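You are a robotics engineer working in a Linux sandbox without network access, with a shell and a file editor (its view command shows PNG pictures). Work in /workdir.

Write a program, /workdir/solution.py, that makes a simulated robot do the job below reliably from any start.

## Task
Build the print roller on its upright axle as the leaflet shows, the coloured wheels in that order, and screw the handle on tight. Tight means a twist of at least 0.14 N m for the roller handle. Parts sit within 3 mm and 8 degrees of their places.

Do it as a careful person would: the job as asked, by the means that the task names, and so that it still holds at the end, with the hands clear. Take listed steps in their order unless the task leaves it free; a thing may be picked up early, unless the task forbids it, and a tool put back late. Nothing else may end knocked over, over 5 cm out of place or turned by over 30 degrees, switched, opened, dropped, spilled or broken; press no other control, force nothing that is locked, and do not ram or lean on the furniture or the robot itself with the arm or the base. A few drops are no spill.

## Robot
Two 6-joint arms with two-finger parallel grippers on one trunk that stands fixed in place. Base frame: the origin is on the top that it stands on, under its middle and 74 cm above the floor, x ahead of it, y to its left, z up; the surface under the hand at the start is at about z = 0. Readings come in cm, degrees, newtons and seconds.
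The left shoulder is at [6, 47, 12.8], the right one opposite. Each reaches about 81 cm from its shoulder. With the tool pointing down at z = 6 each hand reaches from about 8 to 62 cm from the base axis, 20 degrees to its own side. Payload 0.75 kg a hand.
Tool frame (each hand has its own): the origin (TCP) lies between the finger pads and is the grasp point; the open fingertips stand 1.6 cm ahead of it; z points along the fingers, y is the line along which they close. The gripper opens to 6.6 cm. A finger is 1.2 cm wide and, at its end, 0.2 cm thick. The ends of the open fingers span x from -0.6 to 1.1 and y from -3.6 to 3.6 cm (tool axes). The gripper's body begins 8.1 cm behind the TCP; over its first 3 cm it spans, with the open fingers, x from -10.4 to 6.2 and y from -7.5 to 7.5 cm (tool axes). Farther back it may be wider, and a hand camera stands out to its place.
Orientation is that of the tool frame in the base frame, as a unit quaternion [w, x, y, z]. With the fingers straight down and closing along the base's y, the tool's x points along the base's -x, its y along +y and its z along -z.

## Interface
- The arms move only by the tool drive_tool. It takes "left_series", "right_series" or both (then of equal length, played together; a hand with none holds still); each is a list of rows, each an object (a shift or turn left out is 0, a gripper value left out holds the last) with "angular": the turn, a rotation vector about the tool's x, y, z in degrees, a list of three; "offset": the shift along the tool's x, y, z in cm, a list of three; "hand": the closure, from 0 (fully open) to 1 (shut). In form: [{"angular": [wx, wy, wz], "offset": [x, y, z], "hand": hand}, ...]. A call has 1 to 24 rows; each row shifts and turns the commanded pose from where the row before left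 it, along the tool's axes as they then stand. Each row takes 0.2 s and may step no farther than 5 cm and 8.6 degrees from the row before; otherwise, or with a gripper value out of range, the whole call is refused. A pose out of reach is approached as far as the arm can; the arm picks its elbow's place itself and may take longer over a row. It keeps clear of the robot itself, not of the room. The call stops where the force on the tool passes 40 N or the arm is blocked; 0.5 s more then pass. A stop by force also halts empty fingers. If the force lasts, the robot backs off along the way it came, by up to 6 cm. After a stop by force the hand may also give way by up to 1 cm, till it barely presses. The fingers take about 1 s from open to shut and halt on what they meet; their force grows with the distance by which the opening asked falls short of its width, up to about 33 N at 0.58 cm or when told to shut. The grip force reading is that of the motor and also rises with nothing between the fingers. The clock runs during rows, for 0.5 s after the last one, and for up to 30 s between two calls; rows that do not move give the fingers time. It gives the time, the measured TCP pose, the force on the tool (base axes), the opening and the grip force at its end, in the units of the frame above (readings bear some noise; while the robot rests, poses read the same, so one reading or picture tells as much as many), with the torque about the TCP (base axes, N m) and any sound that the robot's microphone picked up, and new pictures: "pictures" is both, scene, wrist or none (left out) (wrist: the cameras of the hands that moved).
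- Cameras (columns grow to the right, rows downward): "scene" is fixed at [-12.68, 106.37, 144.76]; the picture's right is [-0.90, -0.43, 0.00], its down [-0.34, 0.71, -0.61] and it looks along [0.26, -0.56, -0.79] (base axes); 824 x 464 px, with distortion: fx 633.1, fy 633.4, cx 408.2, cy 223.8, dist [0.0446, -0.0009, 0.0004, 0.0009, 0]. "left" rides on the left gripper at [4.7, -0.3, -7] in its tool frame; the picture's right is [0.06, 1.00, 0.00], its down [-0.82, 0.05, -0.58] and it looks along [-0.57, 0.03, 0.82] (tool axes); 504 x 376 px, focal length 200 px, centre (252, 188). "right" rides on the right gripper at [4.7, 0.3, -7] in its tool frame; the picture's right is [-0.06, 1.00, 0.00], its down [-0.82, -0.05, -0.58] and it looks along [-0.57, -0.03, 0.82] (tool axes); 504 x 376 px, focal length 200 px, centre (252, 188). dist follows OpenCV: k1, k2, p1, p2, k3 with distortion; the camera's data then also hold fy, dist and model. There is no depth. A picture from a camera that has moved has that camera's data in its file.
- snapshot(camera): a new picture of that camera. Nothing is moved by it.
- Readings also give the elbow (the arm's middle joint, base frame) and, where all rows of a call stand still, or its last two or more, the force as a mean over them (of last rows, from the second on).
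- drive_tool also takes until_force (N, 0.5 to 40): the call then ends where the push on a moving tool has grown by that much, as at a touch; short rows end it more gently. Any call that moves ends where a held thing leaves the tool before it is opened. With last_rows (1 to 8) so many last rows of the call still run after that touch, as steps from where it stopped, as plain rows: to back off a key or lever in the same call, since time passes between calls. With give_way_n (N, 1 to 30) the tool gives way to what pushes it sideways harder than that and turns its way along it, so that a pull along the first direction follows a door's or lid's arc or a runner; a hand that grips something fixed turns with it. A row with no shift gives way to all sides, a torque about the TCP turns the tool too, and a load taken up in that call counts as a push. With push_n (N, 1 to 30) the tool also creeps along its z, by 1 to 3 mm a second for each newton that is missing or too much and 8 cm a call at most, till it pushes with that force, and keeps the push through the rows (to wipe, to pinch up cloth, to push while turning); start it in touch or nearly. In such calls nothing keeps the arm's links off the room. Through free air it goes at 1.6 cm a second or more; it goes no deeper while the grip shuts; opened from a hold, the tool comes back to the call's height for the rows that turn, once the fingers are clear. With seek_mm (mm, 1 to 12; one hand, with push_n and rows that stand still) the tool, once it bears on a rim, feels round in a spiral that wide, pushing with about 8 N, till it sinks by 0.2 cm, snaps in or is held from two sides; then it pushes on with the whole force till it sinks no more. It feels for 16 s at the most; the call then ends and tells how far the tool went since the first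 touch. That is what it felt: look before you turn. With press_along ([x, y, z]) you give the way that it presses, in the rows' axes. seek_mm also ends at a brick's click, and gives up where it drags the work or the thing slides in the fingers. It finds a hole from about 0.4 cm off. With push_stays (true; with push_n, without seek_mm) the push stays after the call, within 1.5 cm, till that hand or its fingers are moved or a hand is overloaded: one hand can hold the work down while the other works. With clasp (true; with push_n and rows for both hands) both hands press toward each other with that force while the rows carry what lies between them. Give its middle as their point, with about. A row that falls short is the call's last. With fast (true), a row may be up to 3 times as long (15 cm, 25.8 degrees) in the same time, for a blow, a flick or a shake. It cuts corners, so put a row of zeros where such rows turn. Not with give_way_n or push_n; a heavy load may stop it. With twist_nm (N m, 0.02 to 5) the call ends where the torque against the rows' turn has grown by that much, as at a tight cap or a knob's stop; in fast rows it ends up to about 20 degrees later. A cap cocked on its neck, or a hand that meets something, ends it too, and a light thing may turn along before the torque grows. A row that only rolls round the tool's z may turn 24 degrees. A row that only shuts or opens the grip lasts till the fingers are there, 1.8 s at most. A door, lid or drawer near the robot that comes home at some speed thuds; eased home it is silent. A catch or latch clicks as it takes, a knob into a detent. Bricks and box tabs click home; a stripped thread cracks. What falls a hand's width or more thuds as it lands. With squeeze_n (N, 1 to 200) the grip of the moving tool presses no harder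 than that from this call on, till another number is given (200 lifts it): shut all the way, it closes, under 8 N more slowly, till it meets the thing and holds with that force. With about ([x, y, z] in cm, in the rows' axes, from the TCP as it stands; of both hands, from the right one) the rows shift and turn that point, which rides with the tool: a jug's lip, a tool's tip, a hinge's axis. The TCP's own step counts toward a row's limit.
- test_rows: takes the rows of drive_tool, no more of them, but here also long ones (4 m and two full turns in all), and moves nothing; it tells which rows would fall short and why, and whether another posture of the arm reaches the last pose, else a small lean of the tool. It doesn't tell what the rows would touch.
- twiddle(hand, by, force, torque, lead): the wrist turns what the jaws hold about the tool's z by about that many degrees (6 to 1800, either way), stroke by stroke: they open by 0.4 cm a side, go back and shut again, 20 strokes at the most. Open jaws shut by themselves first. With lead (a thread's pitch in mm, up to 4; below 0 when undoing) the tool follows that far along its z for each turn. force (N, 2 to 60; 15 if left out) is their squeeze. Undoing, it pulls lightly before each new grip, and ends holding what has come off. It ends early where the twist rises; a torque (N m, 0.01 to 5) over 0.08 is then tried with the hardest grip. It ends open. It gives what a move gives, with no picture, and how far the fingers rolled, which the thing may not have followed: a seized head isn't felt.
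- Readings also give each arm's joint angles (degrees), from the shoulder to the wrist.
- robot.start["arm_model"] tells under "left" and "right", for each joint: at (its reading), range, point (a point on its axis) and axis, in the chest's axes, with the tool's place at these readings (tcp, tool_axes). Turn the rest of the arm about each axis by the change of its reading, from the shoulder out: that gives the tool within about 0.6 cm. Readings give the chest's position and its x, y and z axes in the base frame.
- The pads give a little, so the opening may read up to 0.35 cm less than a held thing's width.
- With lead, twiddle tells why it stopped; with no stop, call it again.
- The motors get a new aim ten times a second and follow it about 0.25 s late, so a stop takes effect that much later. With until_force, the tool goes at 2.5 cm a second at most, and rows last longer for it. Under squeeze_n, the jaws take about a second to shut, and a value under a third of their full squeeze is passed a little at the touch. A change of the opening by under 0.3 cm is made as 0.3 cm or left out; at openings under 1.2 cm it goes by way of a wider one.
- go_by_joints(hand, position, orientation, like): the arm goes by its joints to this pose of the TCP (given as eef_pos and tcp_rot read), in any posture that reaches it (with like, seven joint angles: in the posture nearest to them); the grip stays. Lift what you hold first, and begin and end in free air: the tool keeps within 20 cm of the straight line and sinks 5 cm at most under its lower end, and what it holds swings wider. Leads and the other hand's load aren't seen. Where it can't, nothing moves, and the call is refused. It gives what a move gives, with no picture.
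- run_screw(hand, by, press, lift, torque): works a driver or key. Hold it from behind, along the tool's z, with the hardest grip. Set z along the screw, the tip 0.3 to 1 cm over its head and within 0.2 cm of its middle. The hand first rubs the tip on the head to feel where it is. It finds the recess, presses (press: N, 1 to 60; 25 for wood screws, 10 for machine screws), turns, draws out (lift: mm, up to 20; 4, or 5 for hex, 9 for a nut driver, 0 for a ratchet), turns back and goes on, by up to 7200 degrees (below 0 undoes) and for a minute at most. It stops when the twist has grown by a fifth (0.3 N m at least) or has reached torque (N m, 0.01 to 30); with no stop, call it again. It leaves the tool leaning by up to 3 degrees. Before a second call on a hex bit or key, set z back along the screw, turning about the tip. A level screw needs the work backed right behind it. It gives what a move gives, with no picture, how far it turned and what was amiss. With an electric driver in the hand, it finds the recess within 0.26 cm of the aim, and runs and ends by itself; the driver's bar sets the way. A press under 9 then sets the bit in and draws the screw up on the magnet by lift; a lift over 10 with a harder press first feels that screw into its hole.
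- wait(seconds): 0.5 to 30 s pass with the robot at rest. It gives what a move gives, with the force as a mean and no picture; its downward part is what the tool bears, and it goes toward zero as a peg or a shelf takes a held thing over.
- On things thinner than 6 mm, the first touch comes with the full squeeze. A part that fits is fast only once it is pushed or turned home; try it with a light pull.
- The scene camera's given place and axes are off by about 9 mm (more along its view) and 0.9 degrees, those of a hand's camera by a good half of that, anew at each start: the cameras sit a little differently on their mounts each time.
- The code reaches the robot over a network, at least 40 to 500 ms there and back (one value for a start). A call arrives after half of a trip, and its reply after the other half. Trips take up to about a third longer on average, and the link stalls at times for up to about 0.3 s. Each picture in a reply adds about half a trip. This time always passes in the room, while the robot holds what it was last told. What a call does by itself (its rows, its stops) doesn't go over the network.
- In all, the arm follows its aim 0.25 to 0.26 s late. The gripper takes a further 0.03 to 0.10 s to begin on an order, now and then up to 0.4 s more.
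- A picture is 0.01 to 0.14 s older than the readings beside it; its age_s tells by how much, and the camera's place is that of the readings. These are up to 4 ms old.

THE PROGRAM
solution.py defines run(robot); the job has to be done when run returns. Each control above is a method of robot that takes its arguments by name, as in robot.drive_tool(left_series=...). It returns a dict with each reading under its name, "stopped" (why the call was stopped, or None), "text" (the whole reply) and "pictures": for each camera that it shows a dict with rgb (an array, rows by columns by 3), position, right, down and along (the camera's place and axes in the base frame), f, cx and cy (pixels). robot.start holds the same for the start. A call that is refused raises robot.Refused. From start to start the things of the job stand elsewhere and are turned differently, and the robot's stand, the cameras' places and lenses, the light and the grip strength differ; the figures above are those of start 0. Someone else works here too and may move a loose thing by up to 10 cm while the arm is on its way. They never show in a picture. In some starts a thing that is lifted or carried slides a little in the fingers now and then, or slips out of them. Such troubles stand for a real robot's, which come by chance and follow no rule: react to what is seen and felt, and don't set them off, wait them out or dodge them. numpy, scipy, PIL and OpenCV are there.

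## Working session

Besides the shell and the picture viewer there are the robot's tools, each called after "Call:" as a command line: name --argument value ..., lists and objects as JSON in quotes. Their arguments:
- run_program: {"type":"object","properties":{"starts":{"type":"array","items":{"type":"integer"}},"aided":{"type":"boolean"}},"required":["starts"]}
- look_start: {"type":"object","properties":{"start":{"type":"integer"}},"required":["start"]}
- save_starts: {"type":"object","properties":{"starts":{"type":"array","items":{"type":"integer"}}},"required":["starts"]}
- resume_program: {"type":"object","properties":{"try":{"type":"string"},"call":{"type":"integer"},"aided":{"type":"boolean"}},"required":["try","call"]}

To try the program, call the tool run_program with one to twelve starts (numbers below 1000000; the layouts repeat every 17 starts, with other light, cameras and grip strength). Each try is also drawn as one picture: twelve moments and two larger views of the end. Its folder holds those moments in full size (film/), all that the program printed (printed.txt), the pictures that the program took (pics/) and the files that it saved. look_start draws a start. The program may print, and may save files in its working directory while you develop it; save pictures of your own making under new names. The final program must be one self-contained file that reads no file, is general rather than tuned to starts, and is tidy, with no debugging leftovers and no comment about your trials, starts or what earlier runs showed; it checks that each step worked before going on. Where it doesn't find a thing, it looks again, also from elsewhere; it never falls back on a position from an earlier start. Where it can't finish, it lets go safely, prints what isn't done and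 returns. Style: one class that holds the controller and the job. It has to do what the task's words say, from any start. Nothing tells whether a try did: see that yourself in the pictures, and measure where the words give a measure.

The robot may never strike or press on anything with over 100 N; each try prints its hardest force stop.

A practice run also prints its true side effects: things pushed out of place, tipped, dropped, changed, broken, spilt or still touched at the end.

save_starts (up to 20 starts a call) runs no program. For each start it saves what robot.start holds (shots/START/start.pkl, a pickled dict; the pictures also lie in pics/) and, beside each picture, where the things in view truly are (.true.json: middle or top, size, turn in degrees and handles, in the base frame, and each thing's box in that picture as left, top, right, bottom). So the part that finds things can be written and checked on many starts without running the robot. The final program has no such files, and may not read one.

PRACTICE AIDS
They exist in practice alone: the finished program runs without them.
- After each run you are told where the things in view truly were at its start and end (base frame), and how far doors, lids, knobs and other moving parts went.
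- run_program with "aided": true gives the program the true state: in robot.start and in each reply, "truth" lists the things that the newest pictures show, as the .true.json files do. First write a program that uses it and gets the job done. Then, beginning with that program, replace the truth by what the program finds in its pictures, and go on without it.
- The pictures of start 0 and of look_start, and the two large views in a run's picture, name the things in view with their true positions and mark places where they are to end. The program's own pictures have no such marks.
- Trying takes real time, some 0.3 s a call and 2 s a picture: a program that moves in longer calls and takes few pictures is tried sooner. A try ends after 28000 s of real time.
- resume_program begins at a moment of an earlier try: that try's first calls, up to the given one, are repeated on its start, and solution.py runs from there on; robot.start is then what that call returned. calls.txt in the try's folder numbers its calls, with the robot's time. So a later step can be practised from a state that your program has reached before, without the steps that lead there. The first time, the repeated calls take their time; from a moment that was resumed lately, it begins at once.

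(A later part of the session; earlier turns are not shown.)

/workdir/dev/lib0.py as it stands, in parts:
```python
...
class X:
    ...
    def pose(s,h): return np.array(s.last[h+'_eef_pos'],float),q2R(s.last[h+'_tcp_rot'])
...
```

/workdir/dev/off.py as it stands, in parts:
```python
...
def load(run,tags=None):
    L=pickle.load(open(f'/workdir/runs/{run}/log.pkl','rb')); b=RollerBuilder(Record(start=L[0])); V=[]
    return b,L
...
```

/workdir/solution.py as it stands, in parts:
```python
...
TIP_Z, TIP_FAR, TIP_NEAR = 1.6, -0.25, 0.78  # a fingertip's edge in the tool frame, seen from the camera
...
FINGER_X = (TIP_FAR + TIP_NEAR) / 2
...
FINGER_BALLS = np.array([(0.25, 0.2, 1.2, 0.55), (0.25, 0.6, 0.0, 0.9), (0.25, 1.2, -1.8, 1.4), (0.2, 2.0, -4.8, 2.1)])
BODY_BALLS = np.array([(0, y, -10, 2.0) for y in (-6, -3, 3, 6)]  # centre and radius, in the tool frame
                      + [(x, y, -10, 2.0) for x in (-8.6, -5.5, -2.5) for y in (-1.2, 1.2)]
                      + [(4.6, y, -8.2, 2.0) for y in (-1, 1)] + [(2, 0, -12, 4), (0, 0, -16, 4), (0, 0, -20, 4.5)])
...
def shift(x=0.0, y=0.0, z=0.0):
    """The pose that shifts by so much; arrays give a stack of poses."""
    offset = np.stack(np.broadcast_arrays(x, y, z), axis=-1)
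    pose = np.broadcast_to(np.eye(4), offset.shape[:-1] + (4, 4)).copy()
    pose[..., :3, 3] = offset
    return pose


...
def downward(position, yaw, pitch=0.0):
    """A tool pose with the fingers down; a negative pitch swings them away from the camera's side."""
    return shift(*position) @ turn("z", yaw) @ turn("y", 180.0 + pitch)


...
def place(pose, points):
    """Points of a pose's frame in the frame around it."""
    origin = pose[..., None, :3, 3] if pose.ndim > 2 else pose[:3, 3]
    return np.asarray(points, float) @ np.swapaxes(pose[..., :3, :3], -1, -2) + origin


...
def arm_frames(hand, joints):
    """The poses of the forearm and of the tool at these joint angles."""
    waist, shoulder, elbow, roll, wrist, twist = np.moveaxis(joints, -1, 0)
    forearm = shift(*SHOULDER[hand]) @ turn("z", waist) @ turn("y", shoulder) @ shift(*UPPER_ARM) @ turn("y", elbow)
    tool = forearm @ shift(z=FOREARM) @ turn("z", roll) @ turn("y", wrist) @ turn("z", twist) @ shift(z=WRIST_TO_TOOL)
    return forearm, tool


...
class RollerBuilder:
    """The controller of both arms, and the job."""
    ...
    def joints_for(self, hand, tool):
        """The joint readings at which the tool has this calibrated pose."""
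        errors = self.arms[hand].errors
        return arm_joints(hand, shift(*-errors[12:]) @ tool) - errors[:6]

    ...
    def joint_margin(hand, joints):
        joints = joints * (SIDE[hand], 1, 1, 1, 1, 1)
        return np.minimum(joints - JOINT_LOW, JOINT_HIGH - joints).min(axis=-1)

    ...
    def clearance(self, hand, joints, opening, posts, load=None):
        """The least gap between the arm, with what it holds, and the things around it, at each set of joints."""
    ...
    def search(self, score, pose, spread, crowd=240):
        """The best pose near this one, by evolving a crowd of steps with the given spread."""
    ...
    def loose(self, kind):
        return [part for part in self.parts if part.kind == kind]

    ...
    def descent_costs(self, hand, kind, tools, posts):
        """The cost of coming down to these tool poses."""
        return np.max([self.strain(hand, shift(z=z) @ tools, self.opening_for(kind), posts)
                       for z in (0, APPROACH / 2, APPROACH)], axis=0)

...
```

```bash
cd /workdir; sed -n 330,700p src/d_job.py; cat src/z_dev.py dev/build.sh dev/resume.py dev/ed.py dev/rep.sh
```

```text
                costs = self.descent_costs(hand, load.kind, tools, posts) + later
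                options += [(costs[index], poses[index], tools[index]) for index in self.cheapest(costs, 8)]
        return [option[1:] for option in sorted(options, key=lambda option: option[0])]

    def set_down(self, hand):
        """Puts the held part on a free spot, resting in the way from which it is best taken again."""
        arm, load = self.arms[hand], self.arms[hand].load
        if not load.sure:  # take it to hang straight from the fingertips
            load.grip = shift(FINGER_X, 0, 1.0 + SIZES[load.kind][1] / 3) @ turn("x", 180)
        for pose, tool in self.rest_options(hand):
            path = self.route(hand, shift(z=APPROACH) @ tool, arm.opening, then=[tool])
            if path is not None:
                break
        else:
            raise Trouble(f"there is no place to set the {load.kind} down")
        say("SET DOWN", load.kind, pose[:3, 3], "joints", self.joints_for(hand, tool), "pitch", np.degrees(np.arcsin(tool[2, 0])))  #dbg
        self.check_load(self.travel(hand, path))
        self.check_load(self.glide(hand, shift(z=1.0) @ tool, look=True))
        self.glide(hand, shift(z=-0.25) @ tool, 0.3, free=False)
        self.parts.append(Record(kind=load.kind, pose=pose))
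        self.let_go(hand)
        self.glide(hand, shift(z=APPROACH) @ tool)

    def fetch(self, kind):
        """Gets a part into a hand, held so that it can go on the axle; gives the hand."""
        for _ in range(5):
            hand = next((hand for hand in HANDS if self.arms[hand].load), None) or self.take(kind)
            load = self.arms[hand].load
            turns, costs = self.mounting_costs(hand, kind, load.grip[None])
            say("mounting", costs.min(), self.stance(load.grip), load.grip[:3, 3])  #dbg
            if load.sure and costs.min() < RELAY_COST + 1:
                load.turn, load.aside = turns[np.argmin(costs)], (0, 0)
                return hand
            self.set_down(hand)
        raise Trouble(f"the {kind} cannot be brought to the axle")

    # ---- Putting parts on the axle ----

    def seat(self, load, level, twist=0.0):
        """The tool pose that holds a part on the axle with its underside at this level."""
        middle = shift(*load.aside, level + SIZES[load.kind][1] / 2) @ turn("z", load.turn + twist)
        return self.axle.pose @ middle @ np.linalg.inv(load.grip)

    def lower(self, hand, level, twist=0.0, pace=0.25):
        """Takes the held part along the axle toward a level; gives the level that its underside gets to."""
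        load = self.arms[hand].load
        self.glide(hand, self.seat(load, level, twist), pace, free=False)
        say("lower", level, twist, self.miss(hand, self.seat(load, level, twist), load.grip[:3, 3]))  #dbg
        return (self.tool(hand) @ load.grip)[2, 3] - SIZES[load.kind][1] / 2

    def line_up(self, hand):
        """Holds the part just over the stud, and makes sure of how it lies in the fingers there."""
        load = self.arms[hand].load
        self.lower(hand, STUD_TOP + 0.5, pace=0.5)
        self.settle(hand, self.seat(load, STUD_TOP + 0.5), 0.12, load.grip[:3, 3])
        self.check_load(self.look(hand))
        if not load.sure:
            raise Trouble(f"the {load.kind} cannot be made out in the fingers")

    def put_over_stud(self, hand):
        """Brings the held part down over the stud; where it bears on the tip, tries again a little aside."""
        load = self.arms[hand].load
        *goals, lowest = (self.seat(load, STUD_TOP + height) for height in (2.0, 1.4, 0.9))
        goal = next((goal for goal in goals if self.joint_margin(hand, self.joints_for(hand, goal)) > 0), lowest)
        path = self.route(hand, goal, self.arms[hand].opening)
        if path is None:
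            self.set_down(hand)
            raise Trouble(f"there is no clear way to the axle for the {load.kind}")
        self.check_load(self.travel(hand, path))
        self.centred = False
        step, depths = (0.13, (0.5, 0.95)) if load.kind == "handle" else (0.3, (0.95,))
        for load.aside in np.r_[[(0, 0)], arc(step, 0, 6)[:, :2], arc(2 * step, 0, 11)[:, :2]]:
            self.line_up(hand)
            if all(self.lower(hand, STUD_TOP - depth) < STUD_TOP - 0.45 * depth for depth in depths):
                return
            self.lower(hand, STUD_TOP + 0.8)
        self.set_down(hand)
        raise Trouble(f"the {load.kind} does not go over the stud")

    def thread(self, hand):
        """Slides the held disc down the square shaft, turning it to and fro where it catches, and lets go."""
        load = self.arms[hand].load
        self.put_over_stud(hand)
        self.settle(hand, self.seat(load, THREAD_START - 0.25), 0.12, load.grip[:3, 3], 2)
        for twist in (0, 5, -5, 10, -10):
            if self.lower(hand, SHAFT_TOP - 1.0, twist) < max(SHAFT_TOP - 0.45, self.stack_top() + 0.15):
                break
        else:
            raise Trouble(f"the {load.kind} does not slide on the shaft")
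        stud = place(np.linalg.inv(self.seat(load, 0)) @ self.axle.pose, (0, 0, STUD_TOP))
        lowest = max(self.stack_top() + 0.1, (stud[2] - BODY_Z - 0.6) / self.seat(load, 0)[2, 2])
        try:
            if lowest < SHAFT_TOP - 1.0:
                self.lower(hand, lowest, twist, 0.6)
        finally:
            self.let_go(hand)
        return self.glide(hand, self.seat(load, STUD_TOP + 2.0, twist), look=True)

    def find_on_axle(self, kind):
        """Looks from the side for a part anywhere on the free end of the axle; gives its pose or None."""
        half, lowest = SIZES[kind][1] / 2, self.stack_top()
        middle = self.axle.pose[:3, 3] + (0, 0, (lowest + STUD_TOP) / 2 + half)
        views = self.look_at(middle, self.random.permutation(range(0, 360, 20)), (-28, -16), 8)
        if not views:
            raise Trouble("the axle cannot be looked at")
        fits = [self.fit(views, kind, self.axle.pose @ shift(z=level + half), (0, 0, 20, 0.06, 0.06, 0.3))
                for level in np.arange(lowest, STUD_TOP, 0.6)]
        fit = max(fits, key=lambda fit: fit.score)
        say("ON AXLE", kind, fit.edges, fit.colour, fit.shown, step_between(self.axle.pose @ shift(z=lowest + half), fit.pose)); show(self, views[0], [(kind, fit.pose)], "side")  #dbg
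        return fit.pose if self.plausible(fit) else None

    def dropped_in_place(self, kind):
        """Whether a disc that left the fingers at the axle lies on the stack; one caught higher up counts as loose."""
        pose = self.find_on_axle(kind)
        self.parts = [part for part in self.parts if part.pose[2, 3] < FLANGE_TOP]
        if pose is None:
            self.unchecked = False
        elif top_of(kind, pose) - SIZES[kind][1] > max(SHAFT_TOP - 0.7, self.stack_top() + 0.35):
            self.parts.append(Record(kind=kind, pose=pose))
        else:
            return True
        return False

    def add_disc(self, kind):
        """Puts a disc on the stack, and looks that it lies there."""
        if not (self.unchecked and self.dropped_in_place(kind)):
            view = self.thread(self.fetch(kind))
            seat = self.axle.pose @ shift(z=self.stack_top() + SIZES[kind][1] / 2)
            fit = self.fit([view], kind, seat, (0, 0, 0, 0.08, 0.08, 0))
            say("SEATED", kind, fit.edges, fit.colour, fit.shown, step_between(seat, fit.pose)); show(self, view, [(kind, fit.pose)], "seated")  #dbg
            if not self.plausible(fit):
                raise Trouble(f"the {kind} is not seen on the stack")
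            if SIDE_TEST: self.find_on_axle(kind)  #dbg
        self.unchecked = False
        self.stack.append(kind)

    # ---- The handle ----

    def along_axle(self, height, twist):
        """The tool pose on the axle's line at which the nearer arm's wrist has this twist."""
        tool = downward((*self.axle.pose[:2, 3], height), 0)
        return tool @ turn("z", twist - self.joints_for(self.axle_hand(), tool)[5])

    def centre_on_stud(self):
        """Measures the stud anew from two opposite sides, as the axle has some play in its socket."""
        views = self.tour(self.axle_hand(), [self.along_axle(STUD_TOP + 3.5, twist) for twist in (70, -110)])
        if not views:
            raise Trouble("the stud cannot be looked at")
        rise = shift(z=self.stack_top() - SIZES["end disc"][1] / 2)
        disc = self.fit(views, "end disc", self.axle.pose @ rise, (0, 0, 3, 0.15, 0.15, 0.15))
        if not self.plausible(disc):
            raise Trouble("the top of the stack could not be made out")
        stud = self.fit(views, "stud", disc.pose @ np.linalg.inv(rise), (0, 0, 0, 0.06, 0.06, 0.1))
        say("CENTRE", disc.edges, disc.colour, step_between(self.axle.pose @ rise, disc.pose), stud.edges, step_between(self.axle.pose, stud.pose)[3:]); [show(self, view, [("end disc", disc.pose), ("stud", stud.pose)], "centre") for view in views]  #dbg
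        self.axle = Record(pose=shift(*(stud.pose - self.axle.pose)[:2, 3]) @ self.axle.pose)
        for view in views:
            self.note(view, self.axle, self.axle.pose, (0, 0, STUD_TOP))
        self.centred = True

    def start_handle(self):
        """Sets the handle on the stud and gives it a first turn under light pressure."""
        hand = self.fetch("handle")
        self.put_over_stud(hand)
        try:
            self.roll(hand, min(240, 140 - self.arms[hand].joints[5]), twist_nm=SNUG)
        finally:
            self.let_go(hand)
            self.stack.append("handle")

    def add_handle(self):
        """Screws the handle on until the wrist feels it tight."""
        if self.unchecked and "handle" not in self.stack and self.find_on_axle("handle") is not None:
            self.stack.append("handle")
        if "handle" not in self.stack:
            if not self.centred and not any(arm.load for arm in self.arms.values()):
                self.centre_on_stud()
            self.start_handle()
        hand = self.axle_hand()
        self.park(HANDS[hand == "left"])
        for _ in range(9):
            self.grip_handle(hand)
            reply = self.roll(hand, 240, twist_nm=SNUG)
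            say("stroke", self.arms[hand].joints[5], reply[hand + "_wrist_torque"], reply[hand + "_force"], self.arms[hand].opening, self.tool(hand)[:3, 3] - self.axle.pose[:3, 3], reply["stopped"])  #dbg
            tight = reply["stopped"] and self.tighten(hand)
            self.grip(hand, 5.5)
            if tight:
                break
        else:
            raise Trouble("the handle does not get tight")
        self.roll(hand, -self.arms[hand].joints[5])
        pose = self.see_handle(self.look(hand))
        if pose[2, 3] - SIZES["handle"][1] / 2 > THREAD_END + 0.45:
            raise Stuck("the handle is tight before it is down")

    def see_handle(self, view):
        """The pose of the handle on the stud in a view from along the axle."""
        middle = self.axle.pose @ shift(z=THREAD_END + SIZES["handle"][1] / 2)
        fit = self.fit([view], "handle", middle, (0, 0, 25, 0.08, 0.08, 0.3), 600)
        say("handle", fit.edges, fit.colour, fit.shown, step_between(middle, fit.pose)); show(self, view, [("handle", fit.pose)], "handle")  #dbg
        self.unchecked = False
        if not self.plausible(fit):
            self.stack.remove("handle")
            raise Trouble("the handle is not on the stud")
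        return fit.pose

    def grip_handle(self, hand):
        """Turns the open hand back round the handle on the stud, and shuts it on a pair of flats."""
        arm = self.arms[hand]
        tool = self.along_axle(THREAD_START + SIZES["handle"][1] - HANDLE_OVERLAP + TIP_Z - 0.3, -120)
        path = self.route(hand, tool, 5.5)
        if path is None:
            raise Trouble("there is no clear way to the handle")
        pose = self.see_handle(self.travel(hand, path, 5.5))
        tool = tool @ turn("z", wrap(heading(tool[:, 0]) - heading(pose[:, 0]), 60))
        self.glide(hand, tool)
        self.settle(hand, tool, 0.15, tries=2)
        self.grip(hand, 0)
        if abs(arm.opening - HANDLE_FLATS) > 0.4:
            raise Trouble("the fingers missed the handle")
        self.drive(hand, [{"offset": [0, 0, 0.2]}])
        arm.aim = arm.aim @ shift(z=0.2)

    def tighten(self, hand):
        """Turns on in small steps from a first resistance; gives whether the twist has become that of tight."""
        for _ in range(min(20, int((JOINT_HIGH[5] - self.arms[hand].joints[5]) / 2))):
            twist = self.roll(hand, 2)[f"{hand}_wrist_torque"][2]
            say("   tighten", self.arms[hand].joints[5], twist, self.arms[hand].opening)  #dbg
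            if twist > TIGHT:
                self.roll(hand, -3)
                return True
        return False

    # ---- The job ----

    def recover(self):
        """After a mishap: opens the hands that hold nothing, and lifts them clear of everything."""
        for hand, arm in self.arms.items():
            if arm.parked:
                continue
            self.drive(hand, [{}] * 6)
            if arm.load and not self.holding(hand):
                self.let_go(hand)
            if not arm.load and arm.opening < 4.5:
                self.grip(hand, 4.7)
            lifted = shift(z=np.arange(16.0)) @ self.tool(hand)
            joints, posts = self.joints_for(hand, lifted), np.r_[self.posts(), [(0, 0, 200, 3.0)]]
            room = np.minimum(1.5, self.clearance(hand, joints, arm.opening, posts, arm.load))
            lift = np.argmax(np.where(self.joint_margin(hand, joints) > -3, room, -np.inf))
            if lift:
                self.glide(hand, lifted[lift], 0.6, free=False)

    def persist(self, step, *arguments):
        """Repeats a step until it works."""
        for attempt in range(14):
            try:
                if attempt:
                    self.recover()
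                return step(*arguments)
            except (Trouble, self.robot.Refused) as trouble:
                reason = str(trouble)
                say("TROUBLE", trouble)  #dbg
        raise Stuck(reason)

    def withdraw(self):
        """Sets down what a hand still holds, and parks both arms."""
        self.recover()
        for hand, arm in sorted(self.arms.items(), key=lambda item: item[1].parked):
            if arm.load:
                self.set_down(hand)
            self.park(hand)

    def build(self):
        try:
            self.persist(self.survey)
            self.persist(self.measure_axle)
            dump_state(self, 'axle')  #dbg
            for wheel in self.leaflet.wheels:
                self.persist(self.add_disc, wheel)
                self.persist(self.add_disc, "end disc" if wheel == self.leaflet.wheels[-1] else "spacer")
            dump_state(self, 'discs')  #dbg
            self.persist(self.add_handle)
            print("The roller is built and its handle is tight.")
        except Stuck as reason:
            missing = ", ".join((Counter(STOCK) - Counter(self.stack)).elements()) or "none"
            print(f"Not finished, as {reason}. Parts not on the axle: {missing}. The handle is not screwed home.")
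        try:
            self.persist(self.withdraw)
        except Stuck as reason:
            print(f"The arms are not parked, as {reason}.")


def run(robot):
    RollerBuilder(robot).build()


import pickle, traceback, time as _time
np.set_printoptions(precision=2, suppress=True, linewidth=250)
_out = None
SIDE_TEST = False
_count = [0, 0]
def say(*a):
    global _out
    if _out is None: _out = open('out.txt', 'w')
    print('[%d]' % _count[1], *[round(float(x), 2) if isinstance(x, (float, np.floating)) else x for x in a], file=_out, flush=True)
def show(b, v, items, tag):
    scale = 2
    im = cv2.resize(np.clip(v.rgb, 0, 255).astype(np.uint8), None, fx=scale, fy=scale, interpolation=cv2.INTER_CUBIC)
    for kind, pose in items:
        sh = b.shape(kind, (np.linalg.inv(pose) @ b.camera(v))[:3, 3])
        for p in np.clip((b.project(v, place(pose, sh.edges[:, :3])) + .5) * scale - .5, -99, 9999):
            cv2.circle(im, tuple(np.int32(p * 16).tolist()), 18, (255, 0, 255), -1, cv2.LINE_AA, 4)
    _count[0] += 1
    cv2.imwrite('v%03d_%s.jpg' % (_count[0], tag), im[..., ::-1], [cv2.IMWRITE_JPEG_QUALITY, 88])
class _Tap:
    def __init__(s, robot):
        s.r, s.start, s.Refused = robot, robot.start, robot.Refused
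        s.f = open('log.pkl', 'wb'); pickle.dump(dict(robot.start, call='start'), s.f)
    def __getattr__(s, name):
        def call(**k):
            _count[1] += 1
            o = getattr(s.r, name)(**k)
            pickle.dump(dict(o, call=name, args=k, n=_count[1]), s.f); s.f.flush()
            return o
        return call
def dump_state(b, name):
    pickle.dump(dict({k: v for k, v in vars(b).items() if k != 'robot'}, n=_count[1]), open('state_%s.pkl' % name, 'wb'))
def job(b):
    b.build()
def run(robot):
    b = RollerBuilder(_Tap(robot))
    try:
        job(b)
    except Exception:
        say(traceback.format_exc()); print(traceback.format_exc()[-300:])
    dump_state(b, 'end')
    say('cpu', _time.process_time())
#!/bin/bash
# build.sh [extra]: dev build; build.sh final: clean build
cd /workdir
if [ "$1" = final ]; then cat src/[a-y]_*.py | grep -v '#dbg$' > solution.py; else cat src/[a-z]_*.py "$@" > solution.py; fi
python3 -m py_compile solution.py && wc -l solution.py
"""resume.py RUN STATE jobfile: builds a dev solution that restores the state and runs job(b) of jobfile"""
import sys,base64,pickle,subprocess
run,name,job=sys.argv[1:4]
raw=open(f'/workdir/runs/{run}/state_{name}.pkl','rb').read()
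n=pickle.loads(raw)['n']
open('/tmp/extra.py','w').write(open(job).read().replace('def job(b)','def _job(b)')+f'''
def _init(b, robot):
    import base64
    b.robot = robot; b.random = np.random.default_rng(1); b.sightings = []; b.last_seen = {{}}
    s = pickle.loads(base64.b64decode({base64.b64encode(raw)!r}))
    _count[1] = s.pop('n')
    vars(b).update(s)
RollerBuilder.__init__ = _init
job = _job
''')
subprocess.run(['/workdir/dev/build.sh','/tmp/extra.py']); print('resume at call',n)
def sub(f, a, b):
    f='/workdir/src/'+{'A':'a_head','B':'b_robot','C':'c_vision','D':'d_job','Z':'z_dev'}[f]+'.py'
    s=open(f).read(); assert s.count(a)==1, (f, a, s.count(a)); open(f,'w').write(s.replace(a,b))
def between(f, a, b, new):
    f='/workdir/src/'+{'A':'a_head','B':'b_robot','C':'c_vision','D':'d_job','Z':'z_dev'}[f]+'.py'
    s=open(f).read(); assert s.count(a)==1, (f, a, s.count(a)); i=s.index(a); j=s.index(b,i); open(f,'w').write(s[:i]+new+s[j:])
#!/bin/bash
# rep.sh RUNPREFIX: short report of each try
cd /workdir
for d in runs/$1_*; do echo "== $d: $(tail -n +1 $d/printed.txt | cut -c1-200 | head -3) | t $(tail -1 $d/calls.txt)"
grep -e TROUBLE -e SLID -e Error -e 'new place' -e '^stopped in' -e TEST -e 'ON AXLE' -e skipped $d/out.txt | cut -c1-${W:-150} | head -${N:-14}
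echo "   setdowns $(grep -c 'SET DOWN' $d/out.txt) surveys $(grep -c '^\[[0-9]*\] survey' $d/out.txt) lowers $(grep -c 'lower 17.45' $d/out.txt) twists $(grep -c -E 'lower 15.7 -?(5|10) ' $d/out.txt) strokes $(grep -c stroke $d/out.txt) $(grep cpu $d/out.txt)"
done
```

Call:
resume_program --try "022_start11" --call 50

```text
start 11: the program ran to its end; ended at 171 s after 421 calls; force stops 0; side effects: none; picture: runs/023_start11/film.png
truly, at the start (base frame, cm): dot print wheel middle [21.3, 2.3, 0.8], turned -100.0 degrees; spacer middle [5.0, 13.9, 0.5], turned -169.0 degrees; leaf print wheel middle [36.0, -2.9, 0.8], turned 140.0 degrees; spacer middle [25.5, 20.8, 0.5], turned -172.0 degrees; bar print wheel middle [36.1, -17.7, 0.8], turned 19.0 degrees; spacer middle [27.9, 7.7, 0.5], turned -177.0 degrees; diamond print wheel middle [10.7, -5.3, 0.8], turned -147.0 degrees; end disc middle [9.8, -33.9, 0.5], turned 141.0 degrees; roller handle middle [11.8, -15.2, 1.3], turned 133.0 degrees; roller axle middle [26.0, -7.0, 9.6], turned -90.0 degrees
truly, at the end (base frame, cm): dot print wheel middle [21.3, 2.3, 0.8], turned -100.0 degrees; spacer middle [5.0, 13.9, 0.5], turned -169.0 degrees; leaf print wheel middle [36.0, -2.9, 0.8], turned 140.0 degrees; spacer middle [25.5, 20.8, 0.5], turned -172.0 degrees; bar print wheel middle [36.1, -17.7, 0.8], turned 19.0 degrees; spacer middle [27.9, 7.7, 0.5], turned -177.0 degrees; diamond print wheel middle [10.7, -5.3, 0.8], turned -147.0 degrees; end disc middle [9.8, -33.9, 0.5], turned 141.0 degrees; roller handle middle [11.8, -15.2, 1.3], turned 133.0 degrees; roller axle middle [26.0, -7.0, 9.6], turned -90.0 degrees; leaflet middle [58.0, 8.4, 13.3], turned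 -74.0 degrees
```

```bash
cd /workdir; cat runs/023_start11/out.txt | tail -3; cat > /tmp/a.py <<'E'
import pickle,numpy as np,sys,re,collections
sys.path.insert(0,'/workdir')
import solution as S
T=pickle.load(open('runs/023_start11/tests.pkl','rb'))
print(collections.Counter(re.sub(r'[-\d.]+','#',t)[:200] for j,g,t in T).most_common(10))
J=np.array([j for j,g,t in T]);G=np.array([g for j,g,t in T]);bad=np.array(['fall short' in t for j,g,t in T])
for lo,hi in [(-3,-2),(-2,-1),(-1,0),(0,1),(1,2),(2,3),(3,9)]:
    m=(G>=lo)&(G<hi); print(lo,hi,m.sum(),bad[m].mean())
E
python3 /tmp/a.py; grep -v -e follow -e nudge runs/022_start11/out.txt | grep -n -A3 -e 'TAKE end' -e STOP -e TEST | cut -c1-330 | head -90
```

```text
[471] cpu 2.08
[('every row is in reach', 172), ("right hand would fall short: row # (row #: the arm would meet the robot's body; short by # cm and # degrees; no clear posture reaches the last pose from here)", 124), ("right hand would fall short: row # (row #: the arm would meet the robot's body; short by # cm and # degrees; no clear posture reaches the last pose from here; it does with the tool turned by [#, #, #]", 90), ("right hand would fall short: row # (row #: the arm would meet the robot's body; short by # cm and # degrees; another posture of the arm reaches the last pose)", 11), ('right hand would fall short: row # (row #: joint # at its end (# is at the shoulder); short by # cm and # degrees; another posture of the arm reaches the last pose)', 11), ('right hand would fall short: row # (row #: joint # at its end (# is at the shoulder); short by # cm and # degrees; no clear posture reaches the last pose from here)', 7), ('right hand would fall short: row # (row #: joint # at its end (# is at the shoulder); short by # cm and # degrees; no clear posture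 reaches the last pose from here; it does with the tool turned by [#,', 5)]
-3 -2 70 1.0
-2 -1 73 1.0
-1 0 66 0.9090909090909091
0 1 72 0.4583333333333333
1 2 60 0.11666666666666667
2 3 54 0.037037037037037035
3 9 25 0.12
130:[279] TEST right hand would fall short: row 12 (row 12: the arm would meet the robot's body; short by 2.2 cm and 0.0 degrees; no clear posture reaches the last pose from here; it does with the tool turned by [-10.0, -10.0, 6.0] degrees about the base axes)
131:[280] TEST right hand would fall short: row 12 (row 12: the arm would meet the robot's body; short by 2.2 cm and 0.0 degrees; no clear posture reaches the last pose from here; it does with the tool turned by [-10.0, -10.0, 6.0] degrees about the base axes)
132-[281] scatter 2
133:[281] TAKE end disc [  9.31 -34.21   0.45] right cost 2.23 joints [  62.42   -8.91  148.32    7.86   62.38 -166.54] pitch -22.0
134-[283] confirm end disc 0.66 0.94 1.0 moved [ 0.    0.   -0.66  0.01  0.01  0.  ]
135:[284] STOP time_s: 561.4
136-left_eef_pos: [26.21, 44.51, 25.95]
137-left_tcp_rot: [0.117, 0.019, 0.992, 0.03]
138-left_force: [1.1, 0.9, 0.0]
--
157:[287] TEST right hand would fall short: row 5 (row 5: the arm would meet the robot's body; short by 4.2 cm and 0.0 degrees; no clear posture reaches the last pose from here; it does with the tool turned by [-10.0, -10.0, 6.0] degrees about the base axes)
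158:[288] TEST right hand would fall short: row 8 (row 8: the arm would meet the robot's body; short by 3.6 cm and 0.0 degrees; no clear posture reaches the last pose from here; it does with the tool turned by [-10.0, -10.0, 6.0] degrees about the base axes)
159:[289] TEST right hand would fall short: row 5 (row 5: the arm would meet the robot's body; short by 4.2 cm and 0.0 degrees; no clear posture reaches the last pose from here; it does with the tool turned by [-10.0, -10.0, 6.0] degrees about the base axes)
160:[290] TEST right hand would fall short: row 11 (row 11: the arm would meet the robot's body; short by 3.9 cm and 0.0 degrees; no clear posture reaches the last pose from here; it does with the tool turned by [-10.0, -10.0, 6.0] degrees about the base axes)
161:[291] TEST right hand would fall short: row 5 (row 5: the arm would meet the robot's body; short by 4.2 cm and 0.0 degrees; no clear posture reaches the last pose from here; it does with the tool turned by [-10.0, -10.0, 6.0] degrees about the base axes)
162:[292] TEST right hand would fall short: row 9 (row 9: the arm would meet the robot's body; short by 3.1 cm and 0.0 degrees; no clear posture reaches the last pose from here; it does with the tool turned by [-10.0, -10.0, 6.0] degrees about the base axes)
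163-[292] TROUBLE there is no way to take the end disc
164-[296] new place end disc [  9.32 -34.33   0.45] 0.68 0.94
165:[297] TEST right hand would fall short: row 17 (row 17: the arm would meet the robot's body; short by 3.5 cm and 0.0 degrees; no clear posture reaches the last pose from here; it does with the tool turned by [-10.0, 11.0, -1.0] degrees about the base axes)
166:[298] TEST right hand would fall short: row 17 (row 17: the arm would meet the robot's body; short by 3.5 cm and 0.0 degrees; no clear posture reaches the last pose from here; it does with the tool turned by [-10.0, 11.0, -1.0] degrees about the base axes)
167:[299] TEST right hand would fall short: row 17 (row 17: the arm would meet the robot's body; short by 3.3 cm and 0.0 degrees; no clear posture reaches the last pose from here; it does with the tool turned by [-10.0, 11.0, -1.0] degrees about the base axes)
168:[300] TEST right hand would fall short: row 14 (row 14: the arm would meet the robot's body; short by 3.2 cm and 0.0 degrees; no clear posture reaches the last pose from here; it does with the tool turned by [-10.0, 11.0, -1.0] degrees about the base axes)
169:[301] TEST right hand would fall short: row 17 (row 17: the arm would meet the robot's body; short by 3.0 cm and 0.0 degrees; no clear posture reaches the last pose from here; it does with the tool turned by [-10.0, 11.0, -1.0] degrees about the base axes)
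170:[302] TEST right hand would fall short: row 17 (row 17: the arm would meet the robot's body; short by 3.5 cm and 0.0 degrees; no clear posture reaches the last pose from here; it does with the tool turned by [-10.0, 11.0, -1.0] degrees about the base axes)
171-[302] TROUBLE there is no way to take the end disc
172-[305] new place end disc [  9.28 -34.34   0.45] 0.69 0.94
173:[306] TEST right hand would fall short: row 15 (row 15: the arm would meet the robot's body; short by 1.1 cm and 0.0 degrees; no clear posture reaches the last pose from here; it does with the tool turned by [-10.0, -10.0, 6.0] degrees about the base axes)
174:[307] TEST right hand would fall short: row 15 (row 15: the arm would meet the robot's body; short by 1.1 cm and 0.0 degrees; no clear posture reaches the last pose from here; it does with the tool turned by [-10.0, -10.0, 6.0] degrees about the base axes)
175:[308] TEST right hand would fall short: row 15 (row 15: the arm would meet the robot's body; short by 1.2 cm and 0.0 degrees; no clear posture reaches the last pose from here; it does with the tool turned by [-10.0, -10.0, 6.0] degrees about the base axes)
176:[309] TEST right hand would fall short: row 15 (row 15: the arm would meet the robot's body; short by 1.2 cm and 0.0 degrees; no clear posture reaches the last pose from here; it does with the tool turned by [-10.0, -10.0, 6.0] degrees about the base axes)
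177:[310] TEST right hand would fall short: row 17 (row 17: the arm would meet the robot's body; short by 1.3 cm and 0.0 degrees; no clear posture reaches the last pose from here; it does with the tool turned by [-10.0, -10.0, 6.0] degrees about the base axes)
178:[311] TEST right hand would fall short: row 17 (row 17: the arm would meet the robot's body; short by 3.5 cm and 0.0 degrees; no clear posture reaches the last pose from here; it does with the tool turned by [-10.0, -10.0, 6.0] degrees about the base axes)
179-[311] TROUBLE there is no way to take the end disc
180-[314] new place end disc [  9.32 -34.34   0.45] 0.69 0.94
181:[315] TEST right hand would fall short: row 16 (row 16: the arm would meet the robot's body; short by 3.7 cm and 0.0 degrees; no clear posture reaches the last pose from here; it does with the tool turned by [-10.0, 11.0, -1.0] degrees about the base axes)
182:[316] TEST right hand would fall short: row 16 (row 16: the arm would meet the robot's body; short by 3.7 cm and 0.0 degrees; no clear posture reaches the last pose from here; it does with the tool turned by [-10.0, 11.0, -1.0] degrees about the base axes)
183:[317] TEST right hand would fall short: row 17 (row 17: the arm would meet the robot's body; short by 3.7 cm and 0.0 degrees; no clear posture reaches the last pose from here; it does with the tool turned by [-10.0, 11.0, -1.0] degrees about the base axes)
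184:[318] TEST right hand would fall short: row 14 (row 14: the arm would meet the robot's body; short by 3.4 cm and 0.0 degrees; no clear posture reaches the last pose from here; it does with the tool turned by [-10.0, 11.0, -1.0] degrees about the base axes)
185:[319] TEST right hand would fall short: row 17 (row 17: the arm would meet the robot's body; short by 3.4 cm and 0.0 degrees; no clear posture reaches the last pose from here; it does with the tool turned by [-10.0, 11.0, -1.0] degrees about the base axes)
186:[320] TEST right hand would fall short: row 14 (row 14: the arm would meet the robot's body; short by 3.7 cm and 0.0 degrees; no clear posture reaches the last pose from here; it does with the tool turned by [-10.0, 11.0, -1.0] degrees about the base axes)
187-[320] TROUBLE there is no way to take the end disc
188-[323] new place end disc [  9.25 -34.33   0.45] 0.69 0.94
189:[324] TEST right hand would fall short: row 15 (row 15: the arm would meet the robot's body; short by 3.1 cm and 0.0 degrees; no clear posture reaches the last pose from here; it does with the tool turned by [-15.0, -2.0, 2.0] degrees about the base axes)
190:[325] TEST right hand would fall short: row 15 (row 15: the arm would meet the robot's body; short by 3.1 cm and 0.0 degrees; no clear posture reaches the last pose from here; it does with the tool turned by [-15.0, -2.0, 2.0] degrees about the base axes)
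191:[326] TEST right hand would fall short: row 17 (row 17: the arm would meet the robot's body; short by 3.5 cm and 0.0 degrees; no clear posture reaches the last pose from here; it does with the tool turned by [-15.0, -2.0, 2.0] degrees about the base axes)
192:[327] TEST right hand would fall short: row 17 (row 17: the arm would meet the robot's body; short by 3.6 cm and 0.0 degrees; no clear posture reaches the last pose from here; it does with the tool turned by [-15.0, -2.0, 2.0] degrees about the base axes)
193:[328] TEST right hand would fall short: row 15 (row 15: the arm would meet the robot's body; short by 3.7 cm and 0.0 degrees; no clear posture reaches the last pose from here; it does with the tool turned by [-15.0, -2.0, 2.0] degrees about the base axes)
194:[329] TEST right hand would fall short: row 17 (row 17: the arm would meet the robot's body; short by 3.4 cm and 0.0 degrees; no clear posture reaches the last pose from here; it does with the tool turned by [-15.0, -2.0, 2.0] degrees about the base axes)
195-[329] TROUBLE there is no way to take the end disc
196-[332] new place end disc [  9.29 -34.33   0.45] 0.68 0.94
197:[333] TEST right hand would fall short: row 17 (row 17: the arm would meet the robot's body; short by 3.4 cm and 0.0 degrees; no clear posture reaches the last pose from here; it does with the tool turned by [-10.0, 11.0, -1.0] degrees about the base axes)
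198:[334] TEST right hand would fall short: row 17 (row 17: the arm would meet the robot's body; short by 3.4 cm and 0.0 degrees; no clear posture reaches the last pose from here; it does with the tool turned by [-10.0, 11.0, -1.0] degrees about the base axes)
199:[335] TEST right hand would fall short: row 17 (row 17: the arm would meet the robot's body; short by 3.6 cm and 0.0 degrees; no clear posture reaches the last pose from here; it does with the tool turned by [-10.0, 11.0, -1.0] degrees about the base axes)
200:[336] TEST right hand would fall short: row 17 (row 17: the arm would meet the robot's body; short by 3.5 cm and 0.0 degrees; no clear posture reaches the last pose from here; it does with the tool turned by [-10.0, 11.0, -1.0] degrees about the base axes)
201:[337] TEST right hand would fall short: row 14 (row 14: the arm would meet the robot's body; short by 3.4 cm and 0.0 degrees; no clear posture reaches the last pose from here; it does with the tool turned by [-10.0, 11.0, -1.0] degrees about the base axes)
202:[338] TEST right hand would fall short: row 15 (row 15: the arm would meet the robot's body; short by 3.5 cm and 0.0 degrees; no clear posture reaches the last pose from here; it does with the tool turned by [-10.0, 11.0, -1.0] degrees about the base axes)
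203-[338] TROUBLE there is no way to take the end disc
204-[341] new place end disc [  9.3  -34.27   0.45] 0.68 0.94
205:[342] TAKE end disc [  9.3  -34.27   0.45] right cost 2.28 joints [  63.06   -8.87  148.28    7.33   62.5  -167.48] pitch -22.0
206-[344] confirm end disc 0.64 0.94 1.0 moved [ 0.    0.   -2.95  0.06  0.03  0.  ]
207:[345] STOP time_s: 607.9
208-left_eef_pos: [26.18, 44.53, 25.99]
209-left_tcp_rot: [0.118, 0.019, 0.992, 0.029]
210-left_force: [0.0, -0.2, 0.8]
--
229:[348] TAKE end disc [  9.31 -34.21   0.45] right cost 2.21 joints [  63.12   -8.76  148.16    7.35   62.5  -167.43] pitch -22.0
230-[349] confirm end disc 0.66 0.94 1.0 moved [ 0.    0.   -6.18  0.03 -0.01  0.  ]
231:[350] STOP time_s: 616.3
232-left_eef_pos: [26.18, 44.53, 26.0]
233-left_tcp_rot: [0.118, 0.019, 0.992, 0.029]
234-left_force: [0.0, -0.1, -0.3]
--
253:[353] TAKE end disc [  9.32 -34.2    0.45] right cost 2.2 joints [  63.1    -8.73  148.13    7.34   62.5  -167.45] pitch -22.0
254-[354] confirm end disc 0.66 0.94 1.0 moved [ 0.    0.   -3.69  0.01  0.01  0.  ]
255:[355] STOP time_s: 624.5
256-left_eef_pos: [26.17, 44.53, 26.0]
257-left_tcp_rot: [0.118, 0.019, 0.992, 0.029]
258-left_force: [0.4, 0.3, 0.7]
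--
277:[358] TEST right hand would fall short: row 5 (row 5: the arm would meet the robot's body; short by 3.1 cm and 0.0 degrees; another posture of the arm reaches the last pose)
278:[359] TAKE end disc [  9.32 -34.19   0.45] right cost 2.2 joints [  63.11   -8.73  148.12    7.35   62.5  -167.44] pitch -22.0
279-[360] confirm end disc 0.66 0.94 1.0 moved [ 0.    0.   -5.76  0.02  0.01  0.  ]
280:[361] STOP time_s: 633.4
281-left_eef_pos: [26.17, 44.53, 26.0]
282-left_tcp_rot: [0.118, 0.019, 0.992, 0.029]
283-left_force: [-0.3, -0.2, -0.3]
--
302:[364] TEST right hand would fall short: row 5 (row 5: the arm would meet the robot's body; short by 1.1 cm and 0.0 degrees; another posture of the arm reaches the last pose)
303:[365] TAKE end disc [  9.32 -34.19   0.45] right cost 2.19 joints [  63.11   -8.72  148.11    7.35   62.5  -167.44] pitch -22.0
304-[366] confirm end disc 0.65 0.94 1.0 moved [ 0.    0.   -4.31 -0.    0.03  0.  ]
```

```bash
cd /workdir; cat > /tmp/a.py <<'E'
import pickle,numpy as np,sys,re,collections
sys.path.insert(0,'/workdir')
import solution as S
from solution import *
from scipy.optimize import differential_evolution
T=pickle.load(open('runs/023_start11/tests.pkl','rb'))
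T=[t for t in T if 'at its end' not in t[2]]
J=np.array([j for j,g,t in T]);G=np.array([g for j,g,t in T]);bad=np.array(['fall short' in t for j,g,t in T])
sh=np.array([float(re.search(r'short by ([\d.]+) cm',t).group(1)) if 'short by' in t else 0 for j,g,t in T])
tool=arm_frames('right',J)[1]
fingers = FINGER_BALLS + (0, 6.1 / 2, 0, 0)
balls = np.r_[BODY_BALLS, fingers, fingers * (1, -1, 1, 1)]
P=place(tool,balls[:,:3]); R=balls[:,3]
def gap(posts):
    posts=np.array(posts)
    aside = np.linalg.norm(P[..., None, :2] - posts[:, :2], axis=-1) - posts[:, 2]
    above = P[..., None, 2] - posts[:, 3]
    room = np.where((aside > 0) & (above > 0), np.hypot(aside, above), np.maximum(aside, above)).min(axis=-1)
    return (room-R)
def loss(g): return np.mean(np.log1p(np.exp(np.clip(np.where(bad,g,-g)/0.3,-30,30))))
for n in (1,2,3):
    f=lambda x: loss(gap(x.reshape(-1,4)).min(1))
    r=differential_evolution(f,[(-4,14),(-54,-40),(3,14),(2,25)]*n,seed=0,maxiter=120,popsize=10,polish=True)
    g=gap(r.x.reshape(-1,4)).min(1)
    print(n,r.fun,r.x.reshape(-1,4).round(1).tolist(),'errors',((g>0)&bad).sum(),((g<0)&~bad).sum(), np.sort(g[bad])[-6:], np.sort(g[~bad])[:6])
print('old',((G>0.15)&bad).sum(),((G<0.15)&~bad).sum())
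E
time python3 /tmp/a.py; sed -n 135,156p <(grep -v -e follow -e nudge runs/022_start11/out.txt) | cut -c1-300; grep  -e 'TAKE end' runs/022_start11/out.txt
```

```text
1 0.17654378490298012 [[5.8, -47.5, 11.5, 8.5]] errors 16 17 [0.33 0.53 0.56 0.59 0.75 0.82] [-0.93 -0.9  -0.84 -0.56 -0.36 -0.3 ]
2 0.15389638212665693 [[5.5, -47.4, 11.7, 8.2], [-3.0, -53.7, 14.0, 18.0]] errors 13 14 [0.28 0.34 0.34 0.53 0.72 0.74] [-1.1  -0.83 -0.75 -0.43 -0.34 -0.34]
3 0.1449488402636507 [[-0.2, -41.0, 5.9, 16.2], [1.1, -54.0, 10.0, 18.7], [6.2, -47.2, 11.1, 8.2]] errors 11 12 [0.33 0.34 0.38 0.42 0.72 0.72] [-0.88 -0.71 -0.61 -0.42 -0.39 -0.38]
old 23 7
[284] STOP time_s: 561.4
left_eef_pos: [26.21, 44.51, 25.95]
left_tcp_rot: [0.117, 0.019, 0.992, 0.03]
left_force: [1.1, 0.9, 0.0]
left_wrist_torque: [0.0, 0.0, 0.0]
left_gripper_width: 5.52
left_grip_force: 0.2
left_joint angles: [12.9, -37.6, 0.0, 117.8, -6.1, 87.4, 10.3]
left_elbow: [-7.2, 50.0, 40.23]
right_eef_pos: [10.34, -33.78, 3.89]
right_tcp_rot: [0.074, 0.912, 0.361, -0.182]
right_force: [0.2, 0.2, 1.9]
right_wrist_torque: [-0.07, 0.05, 0.01]
right_gripper_width: 6.1
right_grip_force: 0.3
right_joint angles: [61.9, -12.0, 0.0, 146.5, 7.5, 67.1, -165.5]
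right_elbow: [5.81, -47.31, 43.4]
right hand out of reach, approached as far as the arm can: row 4 (row 4: the arm would meet the robot's body; short by 0.3 cm and 0.0 degrees)
right joints allow a turn about the tool's z of: [0.0, -10.0]
chest position: [-0.01, -0.0, 12.81]
chest axes: [[1.0, 0.0, 0.0], [0.0, 1.0, 0.0], [0.0, 0.0, 1.0]]
[284] TROUBLE the right arm was stopped
[281] TAKE end disc [  9.31 -34.21   0.45] right cost 2.23 joints [  62.42   -8.91  148.32    7.86   62.38 -166.54] pitch -22.0
[342] TAKE end disc [  9.3  -34.27   0.45] right cost 2.28 joints [  63.06   -8.87  148.28    7.33   62.5  -167.48] pitch -22.0
[348] TAKE end disc [  9.31 -34.21   0.45] right cost 2.21 joints [  63.12   -8.76  148.16    7.35   62.5  -167.43] pitch -22.0
[353] TAKE end disc [  9.32 -34.2    0.45] right cost 2.2 joints [  63.1    -8.73  148.13    7.34   62.5  -167.45] pitch -22.0
[359] TAKE end disc [  9.32 -34.19   0.45] right cost 2.2 joints [  63.11   -8.73  148.12    7.35   62.5  -167.44] pitch -22.0
[365] TAKE end disc [  9.32 -34.19   0.45] right cost 2.19 joints [  63.11   -8.72  148.11    7.35   62.5  -167.44] pitch -22.0
[370] TAKE end disc [  9.32 -34.18   0.45] right cost 2.19 joints [  63.13   -8.72  148.11    7.35   62.51 -167.43] pitch -22.0
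real	1m5.164s
user	0m54.753s
sys	0m12.334s
```

View /workdir/runs/022_start11/film.png

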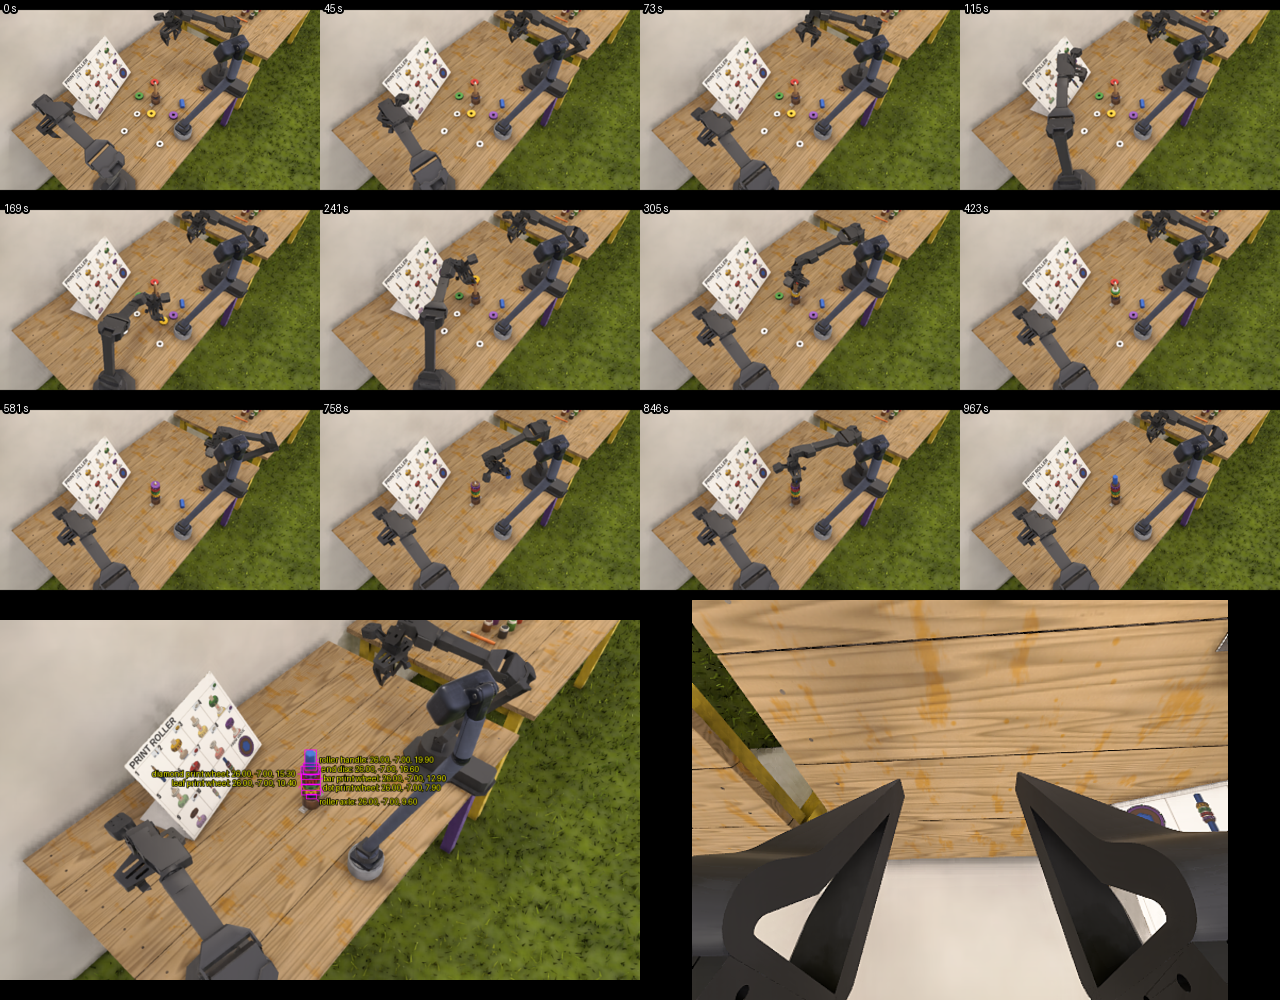

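```bash
cd /workdir; dev/build.sh; cat dev/off.py | head -40; cat > /tmp/a.py <<'E'
import pickle,numpy as np,sys
sys.path.insert(0,'/workdir')
from solution import *
b=RollerBuilder.__new__(RollerBuilder); s=pickle.load(open('runs/022_start11/state_axle.pkl','rb')); vars(b).update(s)
part=b.loose('end disc')[0]
b.stack=['yellow wheel','spacer','green wheel','spacer','red wheel','spacer','purple wheel']
posts=b.posts(part)
for pitch in (40,31,22,13,4,-4,-13,-22,-31,-40,-49):
    out=[]
    for yaw in range(0,360,10):
        tool=downward(part.pose[:3,3]+(0,0,.1),yaw,pitch)@shift(-FINGER_X,0,.4-TIP_Z)
        c=b.descent_costs('right','end disc',tool[None],posts)[0]
        if np.isfinite(c):
            j=b.joints_for('right',tool)
            out.append('%d: c%.1f m%.0f g%.1f'%(yaw,c,b.joint_margin('right',j),b.clearance('right',j,6.1,posts)))
    print(pitch,out)
E
python3 /tmp/a.py
```

```text
1521 solution.py
"""offline helpers"""
import pickle,time,sys,glob
say=show=lambda *a:None
exec(''.join(open(f).read() for f in sorted(glob.glob('/workdir/src/[a-y]_*.py'))))
np.set_printoptions(precision=2,suppress=True,linewidth=190)
NAMES={'dot print wheel':'yellow wheel','leaf print wheel':'green wheel','bar print wheel':'red wheel','diamond print wheel':'purple wheel','roller handle':'handle'}
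def load(run,tags=None):
    L=pickle.load(open(f'/workdir/runs/{run}/log.pkl','rb')); b=RollerBuilder(Record(start=L[0])); V=[]
    return b,L
def view(b,o,h):
    b.read(o); return b.take_view(h,o['pictures'][h])
def draw(b,v,items,scale=2,crop=None):
    im=cv2.resize(np.clip(v.rgb,0,255).astype(np.uint8),None,fx=scale,fy=scale,interpolation=cv2.INTER_CUBIC)
    pts=[]
    for c in cv2.findContours(v.free,cv2.RETR_LIST,cv2.CHAIN_APPROX_SIMPLE)[0]: cv2.polylines(im,[np.int32((c+.5)*scale)],True,(90,90,255),1)
    for kind,pose in items:
        sh=b.shape(kind,(np.linalg.inv(pose)@b.camera(v))[:3,3])
        for P,col in ((sh.edges,(255,0,255)),(sh.inside,(0,255,0)),(sh.outside,(0,255,255))):
            if len(P):
                uv=(b.project(v,place(pose,P[:,:3]))+.5)*scale-.5
                if P is sh.edges: pts.append(uv)
                for p in np.clip(uv,-99,9999): cv2.circle(im,tuple(np.int32(p*16).tolist()),14,col,-1,cv2.LINE_AA,4)
    if crop:
        c=np.vstack(pts); c=(c.min(0)+c.max(0))/2; im=cv2.getRectSubPix(im,(crop,crop),(float(round(c[0]))+.5,float(round(c[1]))+.5))
    return im[::-1,::-1]
def sheet(ims,cols,out='/tmp/a.png'):
    h,w=ims[0].shape[:2]; ims=list(ims)+[ims[0]*0]*(-len(ims)%cols)
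    cv2.imwrite(out,np.vstack([np.hstack(ims[i:i+cols]) for i in range(0,len(ims),cols)])[...,::-1])
def stream(run):
    L=[]
    with open(f'/workdir/runs/{run}/log.pkl','rb') as f:
        while True:
            try: L.append(pickle.load(f))
            except EOFError: return L
def state(run,name='end'):
    L=stream(run); b=RollerBuilder(Record(start=L[0])); s=pickle.load(open(f'/workdir/runs/{run}/state_{name}.pkl','rb'))
    vars(b).update(s)
    return b,L
40 ['50: c0.8 m14 g0.6', '60: c0.5 m9 g1.2', '70: c1.3 m4 g0.6']
31 ['50: c0.8 m12 g0.6', '60: c0.6 m8 g1.2', '70: c0.7 m4 g1.7']
22 ['50: c0.9 m11 g0.6', '60: c0.6 m7 g1.2', '70: c0.9 m3 g1.3']
13 ['50: c1.4 m8 g0.2', '60: c1.1 m6 g0.7', '70: c1.4 m3 g0.7', '80: c1.7 m0 g0.7']
4 ['60: c1.8 m4 g0.2', '70: c1.9 m3 g0.2', '80: c2.0 m1 g0.2', '90: c2.1 m0 g0.2']
-4 ['270: c2.1 m1 g0.2']
-13 []
-22 []
-31 []
-40 []
-49 []
```

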